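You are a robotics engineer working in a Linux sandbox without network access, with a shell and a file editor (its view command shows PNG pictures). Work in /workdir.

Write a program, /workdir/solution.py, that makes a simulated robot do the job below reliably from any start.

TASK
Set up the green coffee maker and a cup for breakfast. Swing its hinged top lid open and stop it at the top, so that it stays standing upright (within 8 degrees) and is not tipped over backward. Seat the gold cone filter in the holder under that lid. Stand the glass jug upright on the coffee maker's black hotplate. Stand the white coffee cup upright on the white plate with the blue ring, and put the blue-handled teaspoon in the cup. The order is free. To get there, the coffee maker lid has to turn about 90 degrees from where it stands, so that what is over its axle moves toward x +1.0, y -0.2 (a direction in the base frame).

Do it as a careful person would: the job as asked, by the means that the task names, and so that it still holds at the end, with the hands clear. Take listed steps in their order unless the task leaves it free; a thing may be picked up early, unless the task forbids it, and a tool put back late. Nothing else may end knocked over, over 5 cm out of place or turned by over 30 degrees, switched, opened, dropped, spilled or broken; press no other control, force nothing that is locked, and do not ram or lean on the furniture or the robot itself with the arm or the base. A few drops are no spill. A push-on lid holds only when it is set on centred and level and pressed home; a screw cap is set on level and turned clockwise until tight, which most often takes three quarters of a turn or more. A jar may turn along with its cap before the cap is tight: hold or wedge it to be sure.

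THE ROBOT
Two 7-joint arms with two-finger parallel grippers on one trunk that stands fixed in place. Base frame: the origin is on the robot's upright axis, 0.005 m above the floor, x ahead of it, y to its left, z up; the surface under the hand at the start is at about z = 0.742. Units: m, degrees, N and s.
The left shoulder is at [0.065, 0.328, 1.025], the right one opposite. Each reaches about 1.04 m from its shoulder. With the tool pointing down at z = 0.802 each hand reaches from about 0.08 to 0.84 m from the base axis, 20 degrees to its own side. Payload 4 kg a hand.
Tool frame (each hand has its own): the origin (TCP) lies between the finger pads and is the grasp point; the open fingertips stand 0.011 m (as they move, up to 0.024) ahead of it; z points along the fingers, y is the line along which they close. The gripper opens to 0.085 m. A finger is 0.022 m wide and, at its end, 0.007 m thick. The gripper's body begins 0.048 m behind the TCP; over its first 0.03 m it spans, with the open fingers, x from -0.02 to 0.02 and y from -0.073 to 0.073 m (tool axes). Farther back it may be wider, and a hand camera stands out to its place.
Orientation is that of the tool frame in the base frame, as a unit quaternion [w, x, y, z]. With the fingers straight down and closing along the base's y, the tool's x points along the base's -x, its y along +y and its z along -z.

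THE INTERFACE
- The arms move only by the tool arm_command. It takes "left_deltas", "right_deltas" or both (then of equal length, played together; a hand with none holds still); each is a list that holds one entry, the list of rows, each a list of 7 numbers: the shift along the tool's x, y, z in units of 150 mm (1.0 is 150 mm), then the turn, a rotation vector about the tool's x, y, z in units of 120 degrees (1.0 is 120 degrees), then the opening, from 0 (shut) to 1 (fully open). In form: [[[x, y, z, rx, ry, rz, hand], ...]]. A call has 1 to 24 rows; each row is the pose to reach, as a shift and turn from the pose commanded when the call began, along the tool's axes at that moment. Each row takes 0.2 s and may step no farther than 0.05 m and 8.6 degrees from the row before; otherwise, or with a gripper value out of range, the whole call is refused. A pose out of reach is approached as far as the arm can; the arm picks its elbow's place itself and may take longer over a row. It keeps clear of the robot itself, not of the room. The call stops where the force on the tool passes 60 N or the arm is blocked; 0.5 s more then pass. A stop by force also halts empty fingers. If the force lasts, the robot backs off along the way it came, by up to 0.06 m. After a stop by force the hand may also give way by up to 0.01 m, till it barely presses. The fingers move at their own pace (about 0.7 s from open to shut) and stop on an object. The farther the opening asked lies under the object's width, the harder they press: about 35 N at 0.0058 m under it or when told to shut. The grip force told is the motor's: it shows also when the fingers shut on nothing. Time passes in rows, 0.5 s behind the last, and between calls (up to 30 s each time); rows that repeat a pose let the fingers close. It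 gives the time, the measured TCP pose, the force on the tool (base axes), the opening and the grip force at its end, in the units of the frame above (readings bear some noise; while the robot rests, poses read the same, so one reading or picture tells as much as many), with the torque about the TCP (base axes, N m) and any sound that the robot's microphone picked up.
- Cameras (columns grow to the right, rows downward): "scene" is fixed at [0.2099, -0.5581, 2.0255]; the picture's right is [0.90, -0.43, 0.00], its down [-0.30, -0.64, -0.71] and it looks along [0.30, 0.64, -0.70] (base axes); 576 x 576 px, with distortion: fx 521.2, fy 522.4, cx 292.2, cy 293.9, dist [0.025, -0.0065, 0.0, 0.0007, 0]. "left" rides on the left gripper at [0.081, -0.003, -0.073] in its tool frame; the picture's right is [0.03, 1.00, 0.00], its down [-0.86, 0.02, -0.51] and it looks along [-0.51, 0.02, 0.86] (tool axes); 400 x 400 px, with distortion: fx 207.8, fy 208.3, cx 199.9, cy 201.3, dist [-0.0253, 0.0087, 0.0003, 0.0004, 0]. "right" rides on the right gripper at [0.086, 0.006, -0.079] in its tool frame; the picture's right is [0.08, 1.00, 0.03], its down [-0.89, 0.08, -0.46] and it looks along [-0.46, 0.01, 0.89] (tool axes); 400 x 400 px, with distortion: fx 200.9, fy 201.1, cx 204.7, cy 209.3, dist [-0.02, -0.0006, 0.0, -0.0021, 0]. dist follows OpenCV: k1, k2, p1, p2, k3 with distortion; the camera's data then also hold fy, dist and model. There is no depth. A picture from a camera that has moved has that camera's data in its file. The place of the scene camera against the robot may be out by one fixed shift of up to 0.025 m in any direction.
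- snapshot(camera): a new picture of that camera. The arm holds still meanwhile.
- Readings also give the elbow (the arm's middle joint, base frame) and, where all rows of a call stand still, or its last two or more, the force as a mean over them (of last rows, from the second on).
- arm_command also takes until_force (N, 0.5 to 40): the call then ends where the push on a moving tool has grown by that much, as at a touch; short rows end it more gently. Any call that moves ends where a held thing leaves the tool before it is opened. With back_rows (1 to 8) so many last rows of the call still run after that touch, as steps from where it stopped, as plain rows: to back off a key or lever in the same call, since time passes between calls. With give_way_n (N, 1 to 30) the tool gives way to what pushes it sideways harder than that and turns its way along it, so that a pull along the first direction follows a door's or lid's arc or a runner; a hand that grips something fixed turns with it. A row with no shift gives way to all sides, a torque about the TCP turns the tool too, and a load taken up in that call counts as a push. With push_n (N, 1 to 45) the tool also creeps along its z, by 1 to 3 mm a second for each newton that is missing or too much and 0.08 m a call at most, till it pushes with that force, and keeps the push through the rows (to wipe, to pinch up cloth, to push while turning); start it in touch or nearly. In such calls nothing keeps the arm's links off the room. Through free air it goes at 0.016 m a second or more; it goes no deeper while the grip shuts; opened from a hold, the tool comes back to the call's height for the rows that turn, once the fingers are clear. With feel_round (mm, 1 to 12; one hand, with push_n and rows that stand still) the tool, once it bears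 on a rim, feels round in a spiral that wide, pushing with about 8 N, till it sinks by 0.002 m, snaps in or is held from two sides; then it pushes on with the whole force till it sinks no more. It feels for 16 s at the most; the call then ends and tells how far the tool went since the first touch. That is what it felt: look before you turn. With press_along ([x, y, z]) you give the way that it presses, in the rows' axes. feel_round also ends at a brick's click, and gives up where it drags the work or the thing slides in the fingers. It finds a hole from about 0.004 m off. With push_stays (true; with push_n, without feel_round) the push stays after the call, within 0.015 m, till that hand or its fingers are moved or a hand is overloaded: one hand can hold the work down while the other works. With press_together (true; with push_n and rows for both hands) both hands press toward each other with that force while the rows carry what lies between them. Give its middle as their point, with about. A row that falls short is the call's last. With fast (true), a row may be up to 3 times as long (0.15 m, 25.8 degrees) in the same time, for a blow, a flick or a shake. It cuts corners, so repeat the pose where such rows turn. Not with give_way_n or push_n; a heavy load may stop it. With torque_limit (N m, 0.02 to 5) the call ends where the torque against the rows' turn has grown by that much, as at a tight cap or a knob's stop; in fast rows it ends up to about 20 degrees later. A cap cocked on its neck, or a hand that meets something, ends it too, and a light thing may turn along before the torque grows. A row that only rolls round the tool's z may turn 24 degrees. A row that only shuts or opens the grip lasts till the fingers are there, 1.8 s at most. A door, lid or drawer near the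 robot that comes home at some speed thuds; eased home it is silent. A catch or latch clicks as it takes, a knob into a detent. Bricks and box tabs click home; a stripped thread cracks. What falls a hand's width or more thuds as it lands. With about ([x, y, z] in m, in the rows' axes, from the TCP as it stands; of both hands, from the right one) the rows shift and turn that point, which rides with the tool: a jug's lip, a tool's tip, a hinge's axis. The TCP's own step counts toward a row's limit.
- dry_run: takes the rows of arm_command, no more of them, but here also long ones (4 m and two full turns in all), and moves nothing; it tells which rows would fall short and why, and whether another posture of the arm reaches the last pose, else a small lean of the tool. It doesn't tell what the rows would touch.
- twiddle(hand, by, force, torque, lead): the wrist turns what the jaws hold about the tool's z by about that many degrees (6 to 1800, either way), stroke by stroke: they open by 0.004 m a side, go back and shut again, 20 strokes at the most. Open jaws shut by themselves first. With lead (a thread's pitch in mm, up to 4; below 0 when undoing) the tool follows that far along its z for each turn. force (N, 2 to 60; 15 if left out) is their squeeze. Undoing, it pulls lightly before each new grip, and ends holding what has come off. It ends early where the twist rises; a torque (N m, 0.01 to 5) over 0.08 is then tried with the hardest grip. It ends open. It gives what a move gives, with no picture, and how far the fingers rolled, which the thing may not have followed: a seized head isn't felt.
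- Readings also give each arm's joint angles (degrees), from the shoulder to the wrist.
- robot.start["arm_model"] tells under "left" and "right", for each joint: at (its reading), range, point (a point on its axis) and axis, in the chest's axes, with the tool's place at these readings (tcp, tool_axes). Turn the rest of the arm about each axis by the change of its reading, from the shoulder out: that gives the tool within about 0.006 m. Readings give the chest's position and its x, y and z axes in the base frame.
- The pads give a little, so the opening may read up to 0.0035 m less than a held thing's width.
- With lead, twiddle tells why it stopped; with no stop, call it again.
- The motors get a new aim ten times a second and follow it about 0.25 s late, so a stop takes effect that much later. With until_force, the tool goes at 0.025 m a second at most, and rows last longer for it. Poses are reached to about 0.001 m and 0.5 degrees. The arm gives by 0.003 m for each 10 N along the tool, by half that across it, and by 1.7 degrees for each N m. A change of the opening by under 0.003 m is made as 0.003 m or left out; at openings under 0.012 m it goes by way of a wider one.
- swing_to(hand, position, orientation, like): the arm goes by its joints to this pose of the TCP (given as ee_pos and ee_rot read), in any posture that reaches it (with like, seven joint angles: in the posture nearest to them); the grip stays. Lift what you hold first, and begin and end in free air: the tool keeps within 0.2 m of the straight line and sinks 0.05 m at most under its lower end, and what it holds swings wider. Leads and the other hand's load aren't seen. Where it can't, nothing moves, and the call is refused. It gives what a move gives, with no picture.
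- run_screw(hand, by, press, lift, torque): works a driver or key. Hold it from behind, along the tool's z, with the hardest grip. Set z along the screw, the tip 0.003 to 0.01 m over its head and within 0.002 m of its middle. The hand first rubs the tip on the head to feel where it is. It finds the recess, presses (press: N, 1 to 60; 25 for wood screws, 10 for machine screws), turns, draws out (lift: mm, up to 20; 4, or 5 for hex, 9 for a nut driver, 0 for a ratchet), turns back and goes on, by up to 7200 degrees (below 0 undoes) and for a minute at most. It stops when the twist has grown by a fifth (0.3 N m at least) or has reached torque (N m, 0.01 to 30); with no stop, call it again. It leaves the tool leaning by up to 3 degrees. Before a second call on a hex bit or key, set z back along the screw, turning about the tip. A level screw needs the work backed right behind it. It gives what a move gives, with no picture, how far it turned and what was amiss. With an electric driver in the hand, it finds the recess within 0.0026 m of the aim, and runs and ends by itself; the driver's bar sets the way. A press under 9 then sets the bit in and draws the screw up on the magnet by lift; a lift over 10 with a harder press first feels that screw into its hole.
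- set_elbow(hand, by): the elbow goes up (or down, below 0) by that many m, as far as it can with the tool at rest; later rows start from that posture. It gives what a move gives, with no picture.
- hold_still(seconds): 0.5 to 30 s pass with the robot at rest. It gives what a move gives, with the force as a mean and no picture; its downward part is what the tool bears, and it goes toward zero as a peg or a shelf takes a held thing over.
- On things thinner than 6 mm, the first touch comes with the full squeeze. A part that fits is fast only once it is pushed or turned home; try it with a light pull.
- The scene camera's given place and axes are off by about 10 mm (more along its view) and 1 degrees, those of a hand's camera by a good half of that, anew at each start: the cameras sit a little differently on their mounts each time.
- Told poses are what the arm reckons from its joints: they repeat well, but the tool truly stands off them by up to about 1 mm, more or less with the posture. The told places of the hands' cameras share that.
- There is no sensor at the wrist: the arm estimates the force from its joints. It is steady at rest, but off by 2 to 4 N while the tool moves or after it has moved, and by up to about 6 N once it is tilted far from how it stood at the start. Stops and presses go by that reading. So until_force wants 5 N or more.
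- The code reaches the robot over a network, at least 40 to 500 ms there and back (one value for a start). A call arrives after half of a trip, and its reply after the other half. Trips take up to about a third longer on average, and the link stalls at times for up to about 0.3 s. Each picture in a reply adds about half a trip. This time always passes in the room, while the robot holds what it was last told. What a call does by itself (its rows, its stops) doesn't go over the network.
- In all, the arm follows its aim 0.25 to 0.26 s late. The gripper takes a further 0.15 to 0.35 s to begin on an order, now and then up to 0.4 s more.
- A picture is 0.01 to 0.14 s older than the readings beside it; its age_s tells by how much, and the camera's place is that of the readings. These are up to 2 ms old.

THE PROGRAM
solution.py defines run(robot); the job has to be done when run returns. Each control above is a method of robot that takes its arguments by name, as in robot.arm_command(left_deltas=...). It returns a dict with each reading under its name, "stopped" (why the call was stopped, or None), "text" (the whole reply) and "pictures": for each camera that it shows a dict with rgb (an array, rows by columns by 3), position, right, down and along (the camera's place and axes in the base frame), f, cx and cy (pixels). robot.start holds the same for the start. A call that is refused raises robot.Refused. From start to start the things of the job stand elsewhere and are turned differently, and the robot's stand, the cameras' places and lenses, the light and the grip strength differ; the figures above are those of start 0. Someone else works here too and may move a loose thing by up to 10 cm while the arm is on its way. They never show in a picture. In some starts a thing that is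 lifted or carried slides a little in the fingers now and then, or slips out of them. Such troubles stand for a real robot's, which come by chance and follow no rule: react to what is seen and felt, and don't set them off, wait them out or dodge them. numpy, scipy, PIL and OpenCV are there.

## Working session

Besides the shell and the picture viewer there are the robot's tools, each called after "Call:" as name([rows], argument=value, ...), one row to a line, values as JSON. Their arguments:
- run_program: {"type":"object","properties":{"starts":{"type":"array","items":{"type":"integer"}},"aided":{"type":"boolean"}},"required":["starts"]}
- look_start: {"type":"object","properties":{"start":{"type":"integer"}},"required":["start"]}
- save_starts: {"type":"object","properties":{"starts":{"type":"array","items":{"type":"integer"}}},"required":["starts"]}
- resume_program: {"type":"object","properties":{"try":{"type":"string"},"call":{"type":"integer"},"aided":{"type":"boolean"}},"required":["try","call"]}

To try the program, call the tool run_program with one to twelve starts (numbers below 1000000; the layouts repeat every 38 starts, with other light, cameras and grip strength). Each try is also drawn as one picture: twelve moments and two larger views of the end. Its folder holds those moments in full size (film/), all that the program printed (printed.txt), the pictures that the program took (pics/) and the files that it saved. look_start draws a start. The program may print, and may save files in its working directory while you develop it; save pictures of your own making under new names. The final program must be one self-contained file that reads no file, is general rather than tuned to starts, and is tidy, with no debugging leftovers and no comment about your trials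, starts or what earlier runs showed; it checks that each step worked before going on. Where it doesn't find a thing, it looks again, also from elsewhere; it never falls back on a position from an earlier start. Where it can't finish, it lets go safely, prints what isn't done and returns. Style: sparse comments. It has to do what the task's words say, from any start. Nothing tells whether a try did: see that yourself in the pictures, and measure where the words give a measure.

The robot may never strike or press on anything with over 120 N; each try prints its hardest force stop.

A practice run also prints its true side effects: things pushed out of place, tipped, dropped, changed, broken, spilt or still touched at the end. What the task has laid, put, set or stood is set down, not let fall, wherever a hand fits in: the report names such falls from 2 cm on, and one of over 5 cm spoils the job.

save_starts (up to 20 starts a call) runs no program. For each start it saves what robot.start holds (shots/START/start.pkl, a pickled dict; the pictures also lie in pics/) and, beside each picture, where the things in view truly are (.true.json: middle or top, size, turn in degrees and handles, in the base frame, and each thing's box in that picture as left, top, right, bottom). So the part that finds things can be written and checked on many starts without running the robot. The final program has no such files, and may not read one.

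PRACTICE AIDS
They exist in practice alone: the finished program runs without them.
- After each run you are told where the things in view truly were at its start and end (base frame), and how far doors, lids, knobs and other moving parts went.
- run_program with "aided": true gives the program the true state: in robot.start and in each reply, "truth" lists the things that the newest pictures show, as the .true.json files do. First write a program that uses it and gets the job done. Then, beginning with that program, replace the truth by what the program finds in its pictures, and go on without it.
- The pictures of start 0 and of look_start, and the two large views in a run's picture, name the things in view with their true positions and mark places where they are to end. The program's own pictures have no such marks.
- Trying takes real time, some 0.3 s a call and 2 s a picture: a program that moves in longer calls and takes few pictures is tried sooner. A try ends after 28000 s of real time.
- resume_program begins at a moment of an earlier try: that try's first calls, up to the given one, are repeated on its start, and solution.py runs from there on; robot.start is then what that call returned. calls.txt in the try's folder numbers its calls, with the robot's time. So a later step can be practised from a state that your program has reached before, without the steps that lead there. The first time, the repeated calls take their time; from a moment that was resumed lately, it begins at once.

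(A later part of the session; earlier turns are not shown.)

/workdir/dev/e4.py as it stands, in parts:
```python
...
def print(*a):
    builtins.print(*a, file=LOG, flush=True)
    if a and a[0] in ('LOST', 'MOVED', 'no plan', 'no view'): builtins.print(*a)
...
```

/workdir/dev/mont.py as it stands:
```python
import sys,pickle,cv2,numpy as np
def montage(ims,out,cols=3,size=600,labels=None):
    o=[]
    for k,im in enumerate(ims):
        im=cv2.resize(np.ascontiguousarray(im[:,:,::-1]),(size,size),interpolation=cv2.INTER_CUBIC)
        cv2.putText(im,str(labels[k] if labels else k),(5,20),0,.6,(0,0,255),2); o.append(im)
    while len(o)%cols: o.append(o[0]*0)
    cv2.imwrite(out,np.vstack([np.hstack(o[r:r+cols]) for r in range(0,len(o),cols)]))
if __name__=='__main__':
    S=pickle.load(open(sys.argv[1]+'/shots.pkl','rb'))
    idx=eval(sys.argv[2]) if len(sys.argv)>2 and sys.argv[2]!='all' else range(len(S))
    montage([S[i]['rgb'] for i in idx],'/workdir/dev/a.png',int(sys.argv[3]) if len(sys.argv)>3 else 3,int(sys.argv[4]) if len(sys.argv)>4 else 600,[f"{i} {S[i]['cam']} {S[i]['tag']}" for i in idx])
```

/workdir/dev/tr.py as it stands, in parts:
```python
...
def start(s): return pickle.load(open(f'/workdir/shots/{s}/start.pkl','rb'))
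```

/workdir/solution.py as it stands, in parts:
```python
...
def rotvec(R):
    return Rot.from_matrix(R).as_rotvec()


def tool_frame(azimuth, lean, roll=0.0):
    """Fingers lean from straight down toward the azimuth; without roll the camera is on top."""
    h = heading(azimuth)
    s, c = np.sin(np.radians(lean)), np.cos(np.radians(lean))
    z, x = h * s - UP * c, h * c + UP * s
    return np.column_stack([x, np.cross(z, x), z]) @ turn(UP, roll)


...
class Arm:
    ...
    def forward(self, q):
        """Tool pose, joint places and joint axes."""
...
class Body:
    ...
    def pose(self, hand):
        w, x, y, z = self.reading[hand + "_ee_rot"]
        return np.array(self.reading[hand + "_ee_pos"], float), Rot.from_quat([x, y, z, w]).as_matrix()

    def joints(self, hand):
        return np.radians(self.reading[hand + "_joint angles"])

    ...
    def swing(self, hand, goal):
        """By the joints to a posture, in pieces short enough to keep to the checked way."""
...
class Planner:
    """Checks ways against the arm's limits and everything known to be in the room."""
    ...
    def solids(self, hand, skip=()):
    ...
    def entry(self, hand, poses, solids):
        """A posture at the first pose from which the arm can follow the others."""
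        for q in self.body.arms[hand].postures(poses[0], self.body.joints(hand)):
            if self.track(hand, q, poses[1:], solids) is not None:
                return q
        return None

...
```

```bash
cd /workdir/runs; cat 007_start21/log.txt | cut -c1-170; tail -8 007_start21/calls.txt | cut -c1-300; echo; cat 007_start30/log.txt | tail -12| cut -c1-170;  tail -4 007_start30/calls.txt | cut -c1-300
```

```text
  5.8 rest left p[0.3001 0.3603 1.2501] F[-0.2, 0.6, -1.7] w0.0853 g0.1 None []
  11.6 rest right p[ 0.3298 -0.3603  1.2504] F[-1.0, -1.6, -2.9] w0.0853 g0.1 None []
jug right 1.5 0.017 [-22.  62. -81. 102.  -0.  21.  70.]
  48.6 hover right p[0.4495 0.1054 1.0443] F[-3.8, 0.9, 1.5] w0.0505 g0.1 [-0. -0.  0.  0.  0. -0. -0.] []
  50.8 reach right p[0.445  0.1658 1.0199] F[-1.8, -0.4, 0.0] w0.0505 g0.1 None []
  52.8 shut right p[0.4453 0.166  1.0201] F[-2.5, -0.2, 0.3] w0.022 g35.1 None []
  54.4 lift right p[0.4457 0.1653 1.0621] F[-1.4, -1.1, -3.2] w0.022 g34.8 None []
      {'centre': [0.441, 0.224, 1.002], 'yaw': -85.0, 'tilt': 1, 'foot_top_z': [0.932, 1.073]}
  56.1 over right p[0.4496 0.1646 1.0603] F[-2.5, -0.7, 0.3] w0.0 g28.0 stopped in row 6 (right hand): the held thing left the tool; the commanded pose is now the measure
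      {'centre': [0.454, 0.167, 0.964], 'yaw': -112.0, 'tilt': 33, 'foot_top_z': [0.853, 1.076]}
LOST 
      {'centre': [0.453, 0.167, 0.964], 'yaw': -112.0, 'tilt': 33, 'foot_top_z': [0.853, 1.076]}
      {'centre': [0.438, 0.171, 0.965], 'yaw': -104.0, 'tilt': 34, 'foot_top_z': [0.853, 1.076]}
lid right 15 (90, 100) [ 41.  35. -46. 109. -63. -97.  50.]
  86.7 under right p[0.55   0.0832 1.1773] F[-3.0, -2.6, 0.3] w0.0 g25.7 None []
  88.3 arc right p[0.5627 0.083  1.2294] F[-6.5, -1.4, -1.9] w0.0 g25.9 None []
10 7.7
  95.0 arc right p[0.7456 0.0485 1.4234] F[-1.4, -3.0, -2.4] w0.0 g26.2 None []
75 74.6
  97.0 arc right p[0.8078 0.0364 1.4334] F[-1.4, -3.2, -1.7] w0.0 g25.9 None []
90 90.4
90.4
filter left 0.0 0.019 [ 46.  40. -54.  91. -95. -85.  64.]
  122.6 hover left p[ 0.4007 -0.1504  1.0404] F[-0.5, 0.5, -1.6] w0.0403 g0.1 [ 1. -1.  2.  0. -1.  2. -0.] []
  124.8 reach left p[ 0.4526 -0.1558  0.9996] F[-1.3, -0.1, -1.7] w0.0403 g0.0 None []
  126.8 shut left p[ 0.4524 -0.1558  1.0007] F[-1.6, -0.3, -1.1] w0.0059 g33.2 None []
  128.2 lift left p[ 0.4524 -0.1552  1.0299] F[-1.1, 0.8, -1.6] w0.0059 g32.8 None []
      {'centre': [0.459, -0.156, 0.974], 'yaw': 175.0, 'tilt': 0, 'foot_top_z': [0.92, 1.028]}
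  135.0 over left p[0.6519 0.0645 1.3236] F[-1.6, 0.2, -2.4] w0.0059 g32.9 None []
      {'centre': [0.66, 0.065, 1.263], 'yaw': 180.0, 'tilt': 3, 'foot_top_z': [1.205, 1.32]}
  139.0 near left p[0.6522 0.0644 1.2534] F[-1.3, 0.1, -1.5] w0.0059 g32.9 None []
  143.9 down left p[0.6519 0.0651 1.1982] F[-1.9, 1.6, -1.8] w0.0059 g33.1 stopped in row 22 (left hand): the force on the tool changed by as much as was asked; the comma
      {'centre': [0.659, 0.065, 1.138], 'yaw': 180.0, 'tilt': 3, 'foot_top_z': [1.081, 1.195]}
  146.1 open left p[0.6515 0.064  1.1986] F[-1.8, 1.2, -2.4] w0.04 g0.2 None []
  147.7 back left p[0.6008 0.0641 1.2392] F[0.0, 1.1, -1.5] w0.04 g0.1 None []
      {'centre': [0.662, 0.064, 1.137], 'yaw': 180.0, 'tilt': 0, 'foot_top_z': [1.083, 1.192]}
cup right 2.0 0.009 [ 13.  36. -15.  72.  18.  49. -20.]
  165.9 hover right p[ 0.6957 -0.1098  0.9929] F[-0.2, -0.1, -2.1] w0.0849 g0.1 [-0.  0. -0.  0.  0. -0. -0.] []
  168.1 reach right p[ 0.7234 -0.1037  0.935 ] F[-0.6, -2.5, -0.9] w0.0849 g0.1 None []
  170.1 shut right p[ 0.723  -0.1041  0.9352] F[-0.3, -1.4, -0.8] w0.0685 g34.4 None []
  171.5 lift right p[ 0.7225 -0.1032  0.9711] F[-1.2, -0.5, -4.8] w0.0685 g34.3 None []
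      {'centre': [0.735, -0.114, 0.955], 'yaw': -48.0, 'tilt': 0, 'foot_top_z': [0.927, 0.983]}
  175.5 over right p[0.4647 0.024  0.9691] F[-0.6, -1.6, -1.9] w0.0685 g34.4 None []
      {'centre': [0.47, 0.009, 0.953], 'yaw': -78.0, 'tilt': 0, 'foot_top_z': [0.925, 0.982]}
  178.7 down right p[0.4642 0.0233 0.9439] F[0.7, -0.1, -0.3] w0.0685 g34.9 stopped in row 10 (right hand): the force on the tool changed by as much as was asked; the com
      {'centre': [0.47, 0.008, 0.928], 'yaw': -78.0, 'tilt': 0, 'foot_top_z': [0.9, 0.956]}
  180.7 open right p[0.4642 0.0233 0.9439] F[0.6, -0.2, -0.4] w0.0853 g0.2 None []
  182.3 back right p[0.4375 0.0322 1.0031] F[0.2, -1.6, -2.4] w0.0853 g0.1 None []
      {'centre': [0.47, 0.008, 0.928], 'yaw': -78.0, 'tilt': 0, 'foot_top_z': [0.9, 0.956]}
99 180.7 s arm_command
100 182.3 s arm_command
101 182.4 s snapshot
102 185.4 s swing_to
103 187.9 s swing_to
104 191.1 s swing_to
105 191.9 s swing_to
106 192.8 s swing_to

  54.8 shut right p[0.3559 0.2897 1.0313] F[-0.7, -0.6, -1.4] w0.022 g31.0 None []
  56.5 lift right p[0.356  0.2902 1.0716] F[1.1, 0.3, -6.5] w0.022 g30.5 None []
      {'centre': [0.41, 0.317, 1.012], 'yaw': -153.0, 'tilt': 0, 'foot_top_z': [0.941, 1.082]}
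  58.2 over right p[0.4165 0.2166 1.0726] F[0.6, 0.6, -3.6] w0.022 g30.9 None []
      {'centre': [0.468, 0.247, 1.012], 'yaw': -148.0, 'tilt': 1, 'foot_top_z': [0.941, 1.082]}
  65.8 near right p[0.55   0.1595 1.072 ] F[-1.7, 1.4, -4.5] w0.022 g30.9 None []
  67.6 down right p[0.5502 0.1601 1.0616] F[0.5, 0.7, -3.5] w0.022 g30.8 stopped in row 5 (right hand): the force on the tool changed by as much as was asked; the command
      {'centre': [0.601, 0.191, 1.001], 'yaw': -148.0, 'tilt': 0, 'foot_top_z': [0.931, 1.071]}
  69.7 open right p[0.5501 0.1602 1.0616] F[1.0, 0.8, -2.2] w0.0504 g0.1 None []
  71.3 back right p[0.5026 0.1304 1.0941] F[0.9, 2.1, -2.1] w0.0504 g0.1 None []
      {'centre': [0.601, 0.191, 1.001], 'yaw': -148.0, 'tilt': 0, 'foot_top_z': [0.931, 1.071]}
lid right 15 (90, 100) [ 44.  39. -52. 102. -56. -93.  57.]
42 77.4 s swing_to
43 80.4 s swing_to
44 82.5 s arm_command
45 85.7 s swing_to
```

View /workdir/runs/007_start21/film.png

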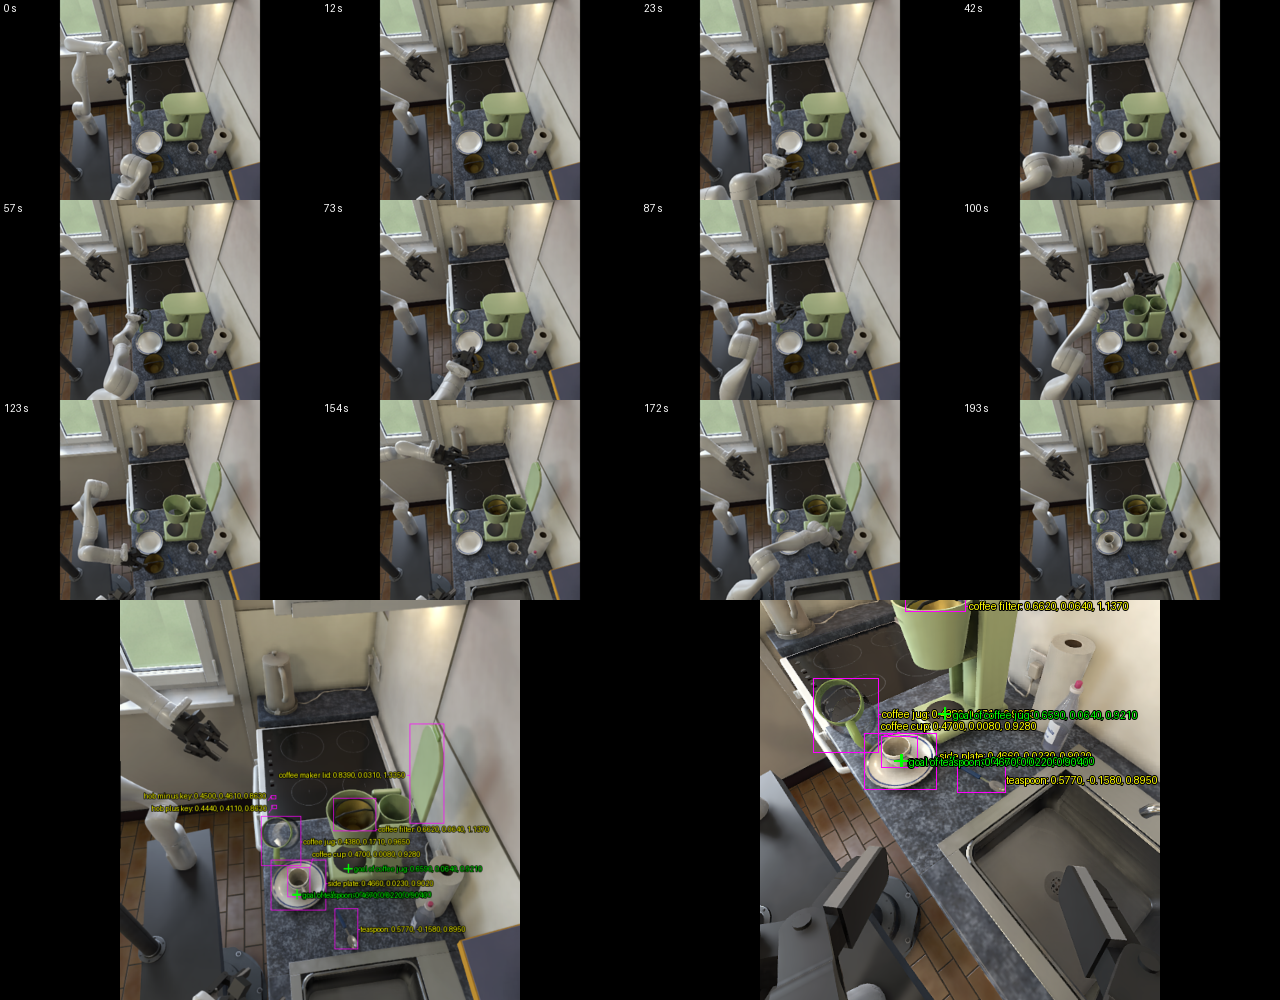

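```bash
cd /workdir/dev; ls ../runs/007_start21 ../runs/007_start21/film; python - <<'E'
import pickle
S=pickle.load(open('/workdir/runs/007_start21/shots.pkl','rb'))
print([(i,s['cam'][0],s['tag']) for i,s in enumerate(S)])
E
```

```text
../runs/007_start21:
calls.txt
film
film.png
log.txt
pics
printed.txt
shots.pkl
solution.py

../runs/007_start21/film:
00_0s.png
01_12s.png
02_23s.png
03_42s.png
04_57s.png
05_73s.png
06_87s.png
07_100s.png
08_123s.png
09_154s.png
10_172s.png
11_193s.png
[(0, 'l', 'start'), (1, 'r', 'start'), (2, 's', 'start'), (3, 'l', 'survey'), (4, 'r', 'survey'), (5, 's', 'survey'), (6, 'l', 'survey'), (7, 'l', 'survey'), (8, 'r', 'survey'), (9, 'r', 'survey'), (10, 'r', 'hover jug'), (11, 'r', 'lift jug'), (12, 'r', 'over jug'), (13, 'l', 'over jug'), (14, 's', 'lost'), (15, 'r', 'lost'), (16, 'r', 'hover lid'), (17, 'r', 'lid'), (18, 'r', 'lid'), (19, 'r', 'lid'), (20, 'r', 'left lid'), (21, 'l', 'left lid'), (22, 's', 'left lid'), (23, 'l', 'hover filter'), (24, 'l', 'lift filter'), (25, 'l', 'over filter'), (26, 'r', 'over filter'), (27, 'l', 'down filter'), (28, 'l', 'left filter'), (29, 'r', 'hover cup'), (30, 'r', 'lift cup'), (31, 'r', 'over cup'), (32, 'l', 'over cup'), (33, 'r', 'down cup'), (34, 'r', 'left cup')]
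```

```bash
cd /workdir/dev; python mont.py ../runs/007_start21 "[10,11,12,13,15,21]" 3 520
```

```text
(no output)
```

View /workdir/dev/a.png

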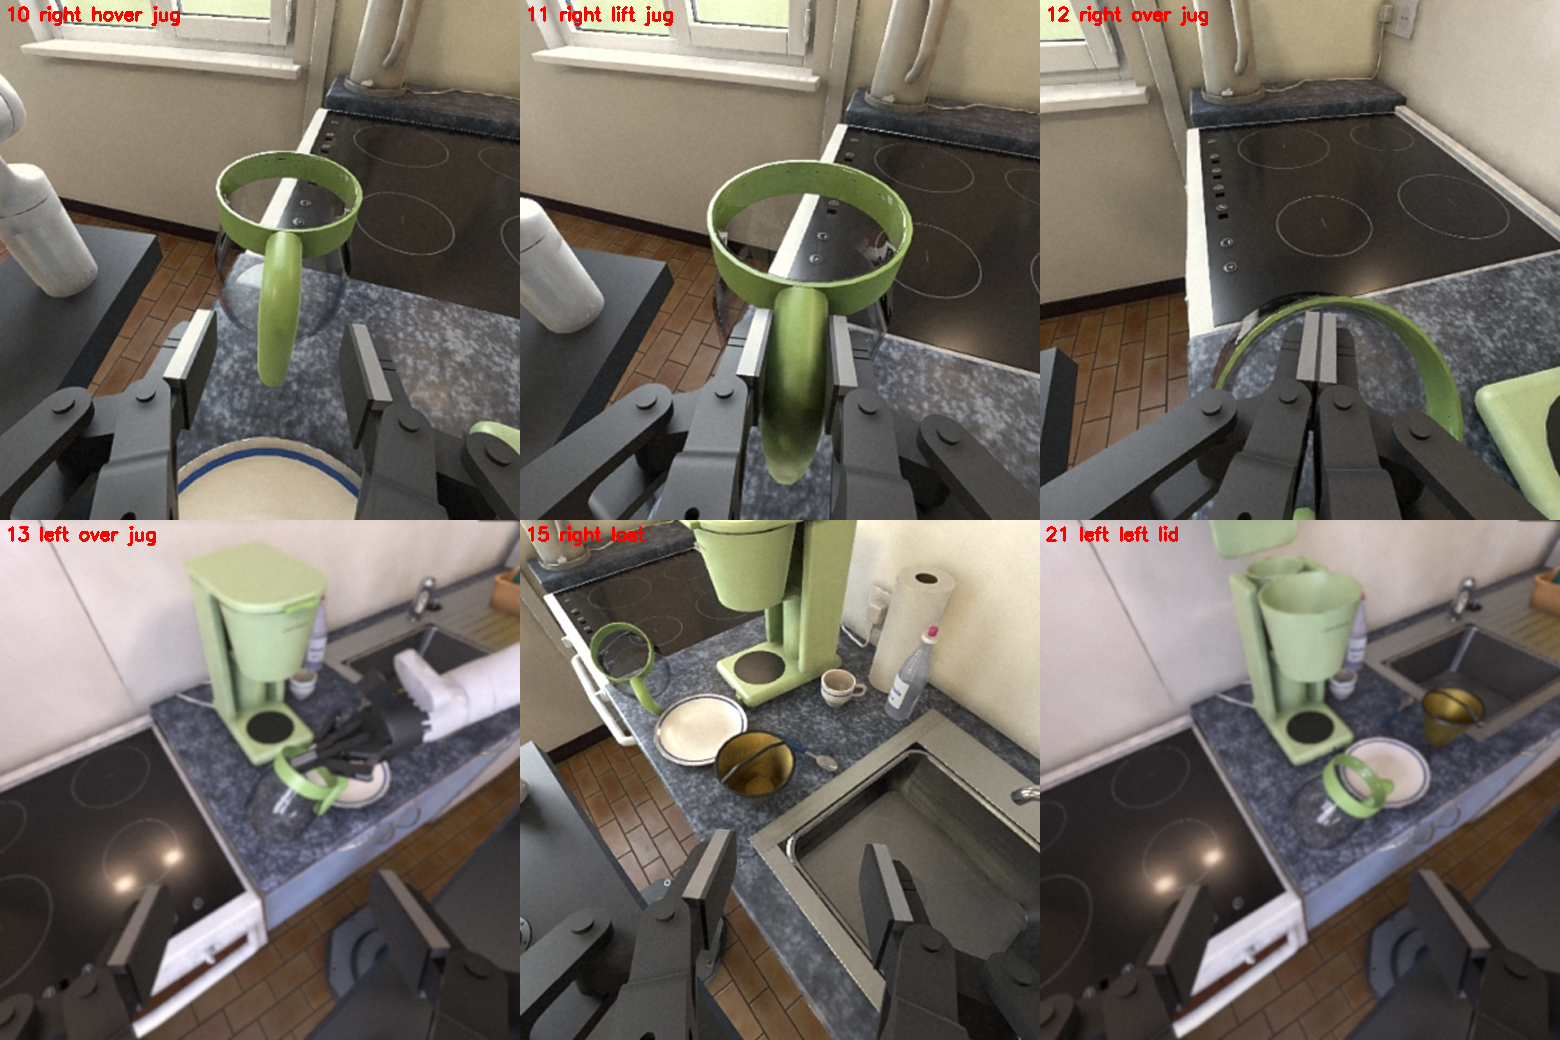

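```bash
cd /workdir/dev; cat > e5.py <<'E'
def run(robot):
    b=Body(robot); th={}; P=Planner(b,th)
    REST = {"left": (np.array([0.30, 0.36, 1.25]), tool_frame(-35, 55)), "right": (np.array([0.33, -0.36, 1.25]), tool_frame(40, 55))}
    h='right'
    print(np.degrees(b.joints(h)).round(), b.pose(h)[0], np.degrees(b.arms[h].limits).round().tolist())
    goal = P.entry(h,[REST[h]],P.solids(h)) if robot.start['time']>100 else np.radians([44,39,-52,102,-56,-93,57.])
    print('goal',np.degrees(goal).round())
    sw=robot.swing_to
    class W:
        def __getattr__(s,k): return getattr(robot,k)
        def swing_to(s,**k):
            print('like',np.round(k['like']),np.round(k['position'],3))
            try: r=sw(**k)
            except robot.Refused as e: print('REFUSED',e); return b.reading
            print('  got',r[h+'_joint angles'],r[h+'_ee_pos'],r['stopped'],r['time'],r['text'][:200].split('\n')[0]); return r
    b.robot=W()
    for _ in range(2): print(b.swing(h,goal))
E
(cat src/*.py; cat e5.py) > ../solution.py
```

```text
(no output)
```

Call:
resume_program(try="007_start21", call=100)

```text
start 21: the program ran to its end; ended at 190 s after 3 calls; force stops 0; side effects: coffee jug was let fall 4 cm into its place; picture: runs/008_start21/film.png
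truly, at the start (base frame, m): coffee maker lid middle [0.707, 0.056, 1.204], turned to -0.0 degrees (shut 0.0, open 100.0); coffee filter middle [0.459, -0.156, 0.945], turned 175.0 degrees; coffee jug middle [0.44, 0.225, 0.961], turned -85.0 degrees; coffee maker hotplate top [0.659, 0.064, 0.921], turned -101.0 degrees; coffee cup middle [0.735, -0.115, 0.919], turned -48.0 degrees; side plate middle [0.466, 0.024, 0.902], turned -104.0 degrees; teaspoon middle [0.577, -0.158, 0.895], turned -81.0 degrees; coffee cup1 top [0.726, -0.104, 0.895], turned -48.0 degrees; hob plus key middle [0.444, 0.411, 0.863], slid to -0.0 (shut 0.0, open 0.002); hob minus key middle [0.45, 0.461, 0.863], slid to -0.0 (shut 0.0, open 0.002); small front ring key middle [0.46, 0.549, 0.863], slid to -0.0 (shut 0.0, open 0.002); oven temperature dial middle [0.382, 0.455, 0.759], turned to 0.0 degrees (shut 0.0, open 300.0); large back ring key middle [0.467, 0.611, 0.863], slid to -0.0 (shut 0.0, open 0.002); tap spout middle [0.707, -0.553, 0.984], turned to 0.0 degrees (shut -20.0, open 75.0); coffee maker switch middle [0.571, 0.028, 0.907], turned to -10.0 degrees (shut -10.0, open 10.0); small back ring key middle [0.474, 0.672, 0.863], slid to -0.0 (shut 0.0, open 0.002)
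truly, at the end (base frame, m): coffee maker lid middle [0.839, 0.031, 1.335], turned to 90.4 degrees (shut 0.0, open 100.0); coffee filter middle [0.662, 0.064, 1.137], turned 180.0 degrees; coffee jug middle [0.438, 0.171, 0.965], turned -104.0 degrees; coffee maker hotplate top [0.659, 0.064, 0.921], turned -101.0 degrees; coffee cup middle [0.47, 0.008, 0.928], turned -78.0 degrees; side plate middle [0.466, 0.023, 0.902], turned -105.0 degrees; teaspoon middle [0.577, -0.158, 0.895], turned -81.0 degrees; coffee cup1 top [0.467, 0.022, 0.904], turned -78.0 degrees; hob plus key middle [0.444, 0.411, 0.863], slid to -0.0 (shut 0.0, open 0.002); hob minus key middle [0.45, 0.461, 0.863], slid to -0.0 (shut 0.0, open 0.002)
truly, parts that move: coffee maker lid turns from 0 (shut) to 100 (open) degrees: -0 at the start, -0 to 90.4 on the way, 90.4 at the end; hob plus key slides from 0 (shut) to 2 (open) mm: -0 at the start, -0 to -0 on the way, -0 at the end; hob minus key slides from 0 (shut) to 2 (open) mm: -0 at the start, -0 to -0 on the way, -0 at the end; small front ring key slides from 0 (shut) to 2 (open) mm: -0 at the start, -0 to -0 on the way, -0 at the end; oven temperature dial turns from 0 (shut) to 300 (open) degrees: 0 at the start, 0 to 0 on the way, 0 at the end; large back ring key slides from 0 (shut) to 2 (open) mm: -0 at the start, -0 to -0 on the way, -0 at the end; tap spout turns from -20 (shut) to 75 (open) degrees: 0 at the start, 0 to 0 on the way, 0 at the end; coffee maker switch turns from -10 (shut) to 10 (open) degrees: -10 at the start, -10 to -10 on the way, -10 at the end
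[ 59.  26.   2.  87.  26.  63. -87.] [0.4377 0.0323 1.0028] [[-175.0, 175.0], [-126.0, 126.0], [-175.0, 175.0], [2.0, 145.0], [-175.0, 175.0], [-117.0, 117.0], [-175.0, 175.0]]
goal [ 74. -62.  25. 106.  31.  75.  -2.]
like [ 66. -18.  13.  96.  29.  69. -44.] [ 0.385 -0.146  1.25 ]
  got [62.4, -18.0, 11.0, 96.4, 26.9, 68.3, -42.5] [0.3849, -0.1461, 1.2509] None 185.3 time: 185.3
like [ 74. -62.  25. 106.  31.  75.  -2.] [ 0.33 -0.36  1.25]
  got [56.1, -54.0, 34.0, 106.4, 12.2, 66.7, 20.5] [0.3299, -0.3601, 1.2499] None 189.5 time: 189.5
False
like [ 74. -62.  25. 106.  31.  75.  -2.] [ 0.33 -0.36  1.25]
  got [55.5, -53.6, 34.2, 106.4, 11.5, 66.6, 21.2] [0.3301, -0.36, 1.25] None 190.3 time: 190.3
False
```

Call:
resume_program(try="007_start30", call=44)

```text
start 30: the program ran to its end; ended at 86 s after 3 calls; force stops 0; side effects: none; picture: runs/009_start30/film.png
truly, at the start (base frame, m): coffee maker lid middle [0.671, 0.205, 1.215], turned to -0.0 degrees (shut 0.0, open 100.0); coffee filter middle [0.525, -0.055, 0.955], turned 83.0 degrees; coffee jug middle [0.409, 0.317, 0.971], turned -153.0 degrees; coffee maker hotplate top [0.622, 0.204, 0.931], turned -88.0 degrees; coffee cup middle [0.7, 0.03, 0.93], turned -50.0 degrees; side plate middle [0.425, 0.149, 0.913], turned -103.0 degrees; teaspoon middle [0.719, -0.064, 0.906], turned 14.0 degrees; coffee cup1 top [0.691, 0.041, 0.906], turned -50.0 degrees; hob plus key middle [0.338, 0.496, 0.873], slid to -0.0 (shut 0.0, open 0.002); coffee maker switch middle [0.543, 0.149, 0.917], turned to -10.0 degrees (shut -10.0, open 10.0); hob minus key middle [0.332, 0.546, 0.873], slid to -0.0 (shut 0.0, open 0.002); coffee maker middle [0.671, 0.205, 1.054], turned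 -88.0 degrees; oven temperature dial middle [0.267, 0.525, 0.769], turned to 0.0 degrees (shut 0.0, open 300.0); utensil drawer middle [0.548, 0.141, 0.774], slid to 0.0 (shut 0.0, open 0.384)
truly, at the end (base frame, m): coffee maker lid middle [0.671, 0.205, 1.215], turned to -0.0 degrees (shut 0.0, open 100.0); coffee filter middle [0.525, -0.055, 0.955], turned 83.0 degrees; coffee jug middle [0.601, 0.191, 1.001], turned -148.0 degrees; coffee maker hotplate top [0.622, 0.204, 0.931], turned -88.0 degrees; coffee cup middle [0.7, 0.03, 0.93], turned -50.0 degrees; side plate middle [0.425, 0.149, 0.913], turned -103.0 degrees; teaspoon middle [0.719, -0.064, 0.906], turned 14.0 degrees; coffee cup1 top [0.691, 0.041, 0.906], turned -50.0 degrees; hob plus key middle [0.338, 0.496, 0.873], slid to -0.0 (shut 0.0, open 0.002); hob minus key middle [0.332, 0.546, 0.873], slid to -0.0 (shut 0.0, open 0.002)
truly, parts that move: coffee maker lid turns from 0 (shut) to 100 (open) degrees: -0 at the start, -0 to -0 on the way, -0 at the end; hob plus key slides from 0 (shut) to 2 (open) mm: -0 at the start, -0 to -0 on the way, -0 at the end; coffee maker switch turns from -10 (shut) to 10 (open) degrees: -10 at the start, -10 to -10 on the way, -10 at the end; hob minus key slides from 0 (shut) to 2 (open) mm: -0 at the start, -0 to -0 on the way, -0 at the end; oven temperature dial turns from 0 (shut) to 300 (open) degrees: 0 at the start, 0 to 0 on the way, 0 at the end; utensil drawer slides from 0 (shut) to 384 (open) mm: 0 at the start, 0 to 0 on the way, 0 at the end; tap spout turns from -20 (shut) to 75 (open) degrees: 0 at the start, 0 to 0 on the way, 0 at the end
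[-11. -22.  35. 106. 138. -86. -95.] [ 0.33   -0.3601  1.2502] [[-175.0, 175.0], [-126.0, 126.0], [-175.0, 175.0], [2.0, 145.0], [-175.0, 175.0], [-117.0, 117.0], [-175.0, 175.0]]
goal [ 44.  39. -52. 102. -56. -93.  57.]
like [  3.  -7.  13. 105.  89. -88. -57.] [ 0.386 -0.085  1.405]
  got [5.0, -7.0, 15.1, 105.4, 89.7, -87.4, -57.1] [0.386, -0.0841, 1.4048] None 85.7 time: 85.7
like [ 16.   8.  -9. 104.  41. -90. -19.] [0.379 0.031 1.54 ]
REFUSED it found no way there; nothing moved
False
like [ 18.   8.  -7. 104.  41. -89. -19.] [0.377 0.035 1.538]
REFUSED it found no way there; nothing moved
False
```

```bash
cd /workdir/dev; cat > e5.py <<'E'
def run(robot):
    b=Body(robot); h='right'
    def go(q):
        p,R=b.arms[h].forward(np.radians(q))[0]; x,y,z,w=Rot.from_matrix(R).as_quat().tolist()
        try: b.reading=robot.swing_to(hand=h,position=p.tolist(),orientation=[w,x,y,z],like=list(map(float,q))); print(q,p.round(3),'got',np.round(b.reading[h+'_joint angles']))
        except robot.Refused as e:
            p0,R0=b.pose(h)
            r=robot.dry_run(**{h+'_deltas':[[[*map(float,R0.T@(p-p0)/.15),*map(float,np.degrees(rotvec(R0.T@R))/120),0.]]]})
            print(q,p.round(3),'REFUSED',e,'|',r['text'][:300])
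    go([5,-7,15,105,90,-87,-57])
    go([16,8,-9,104,41,-90,-19])
    go([16,18,-9,104,41,-90,-19])
    go([16,14,-9,104,41,-90,-19])
    go([16,11,-9,104,41,-90,-19])
    go([16,8,-9,104,41,-90,-19])
    go([16,0,-9,104,41,-90,-19])
    go([50,0,-9,80,41,-40,-19])
    go([50,0,-9,60,41,-40,-19])
E
(cat src/*.py; cat e5.py) > ../solution.py
```

```text
(no output)
```

Call:
resume_program(try="007_start30", call=44)

```text
start 30: the program ran to its end; ended at 95 s after 14 calls; force stops 0; side effects: none; picture: runs/010_start30/film.png
truly, at the start (base frame, m): coffee maker lid middle [0.671, 0.205, 1.215], turned to -0.0 degrees (shut 0.0, open 100.0); coffee filter middle [0.525, -0.055, 0.955], turned 83.0 degrees; coffee jug middle [0.409, 0.317, 0.971], turned -153.0 degrees; coffee maker hotplate top [0.622, 0.204, 0.931], turned -88.0 degrees; coffee cup middle [0.7, 0.03, 0.93], turned -50.0 degrees; side plate middle [0.425, 0.149, 0.913], turned -103.0 degrees; teaspoon middle [0.719, -0.064, 0.906], turned 14.0 degrees; coffee cup1 top [0.691, 0.041, 0.906], turned -50.0 degrees; hob plus key middle [0.338, 0.496, 0.873], slid to -0.0 (shut 0.0, open 0.002); coffee maker switch middle [0.543, 0.149, 0.917], turned to -10.0 degrees (shut -10.0, open 10.0); hob minus key middle [0.332, 0.546, 0.873], slid to -0.0 (shut 0.0, open 0.002); coffee maker middle [0.671, 0.205, 1.054], turned -88.0 degrees; oven temperature dial middle [0.267, 0.525, 0.769], turned to 0.0 degrees (shut 0.0, open 300.0); utensil drawer middle [0.548, 0.141, 0.774], slid to 0.0 (shut 0.0, open 0.384)
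truly, at the end (base frame, m): coffee maker lid middle [0.671, 0.205, 1.215], turned to -0.0 degrees (shut 0.0, open 100.0); coffee filter middle [0.525, -0.055, 0.955], turned 83.0 degrees; coffee jug middle [0.601, 0.191, 1.001], turned -148.0 degrees; coffee maker hotplate top [0.622, 0.204, 0.931], turned -88.0 degrees; coffee cup middle [0.7, 0.03, 0.93], turned -50.0 degrees; side plate middle [0.425, 0.149, 0.913], turned -103.0 degrees; teaspoon middle [0.719, -0.064, 0.906], turned 14.0 degrees; coffee cup1 top [0.691, 0.041, 0.906], turned -50.0 degrees; hob plus key middle [0.338, 0.496, 0.873], slid to -0.0 (shut 0.0, open 0.002); hob minus key middle [0.332, 0.546, 0.873], slid to -0.0 (shut 0.0, open 0.002)
truly, parts that move: coffee maker lid turns from 0 (shut) to 100 (open) degrees: -0 at the start, -0 to -0 on the way, -0 at the end; hob plus key slides from 0 (shut) to 2 (open) mm: -0 at the start, -0 to -0 on the way, -0 at the end; coffee maker switch turns from -10 (shut) to 10 (open) degrees: -10 at the start, -10 to -10 on the way, -10 at the end; hob minus key slides from 0 (shut) to 2 (open) mm: -0 at the start, -0 to -0 on the way, -0 at the end; oven temperature dial turns from 0 (shut) to 300 (open) degrees: 0 at the start, 0 to 0 on the way, 0 at the end; utensil drawer slides from 0 (shut) to 384 (open) mm: 0 at the start, 0 to 0 on the way, 0 at the end
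[5, -7, 15, 105, 90, -87, -57] [ 0.388 -0.084  1.405] got [  8.  -7.  17. 105.  90. -87. -57.]
[16, 8, -9, 104, 41, -90, -19] [0.373 0.028 1.545] REFUSED it found no way there; nothing moved | every row is in reach
[16, 18, -9, 104, 41, -90, -19] [0.454 0.052 1.468] REFUSED it found no way there; nothing moved | every row is in reach
[16, 14, -9, 104, 41, -90, -19] [0.423 0.043 1.501] REFUSED it found no way there; nothing moved | every row is in reach
[16, 11, -9, 104, 41, -90, -19] [0.399 0.036 1.524] REFUSED it found no way there; nothing moved | every row is in reach
[16, 8, -9, 104, 41, -90, -19] [0.373 0.028 1.545] REFUSED it found no way there; nothing moved | every row is in reach
[16, 0, -9, 104, 41, -90, -19] [0.3   0.007 1.596] got [ 25.  -0.  -0. 104.  41. -90. -19.]
[50, 0, -9, 80, 41, -40, -19] [0.212 0.18  1.689] got [ 42.   0. -18.  80.  41. -40. -19.]
[50, 0, -9, 60, 41, -40, -19] [0.153 0.082 1.851] got [ 41.   0. -18.  60.  41. -40. -19.]
```

```bash
cd /workdir/dev; python - <<'E'
import pickle
S=pickle.load(open('/workdir/runs/007_start9/shots.pkl','rb'))
print([(i,s['cam'][0],s['tag']) for i,s in enumerate(S)][27:])
E
python mont.py ../runs/007_start9 "[0,1,3,4,5,6,7,8,9,-3,-2,-1]" 4 480
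```

```text
[(27, 'l', 'left lid'), (28, 's', 'left lid'), (29, 'r', 'hover filter'), (30, 'r', 'lift filter'), (31, 'r', 'over filter'), (32, 'l', 'over filter'), (33, 'r', 'down filter'), (34, 'r', 'left filter'), (35, 'r', 'hover cup'), (36, 'r', 'lift cup'), (37, 'r', 'over cup'), (38, 'l', 'over cup'), (39, 'r', 'down cup'), (40, 'r', 'left cup'), (41, 'r', 'hover spoon'), (42, 'r', 'lift spoon'), (43, 'r', 'over spoon'), (44, 'l', 'over spoon'), (45, 'r', 'down spoon'), (46, 'r', 'left spoon'), (47, 'l', 'end'), (48, 'r', 'end'), (49, 's', 'end')]
```

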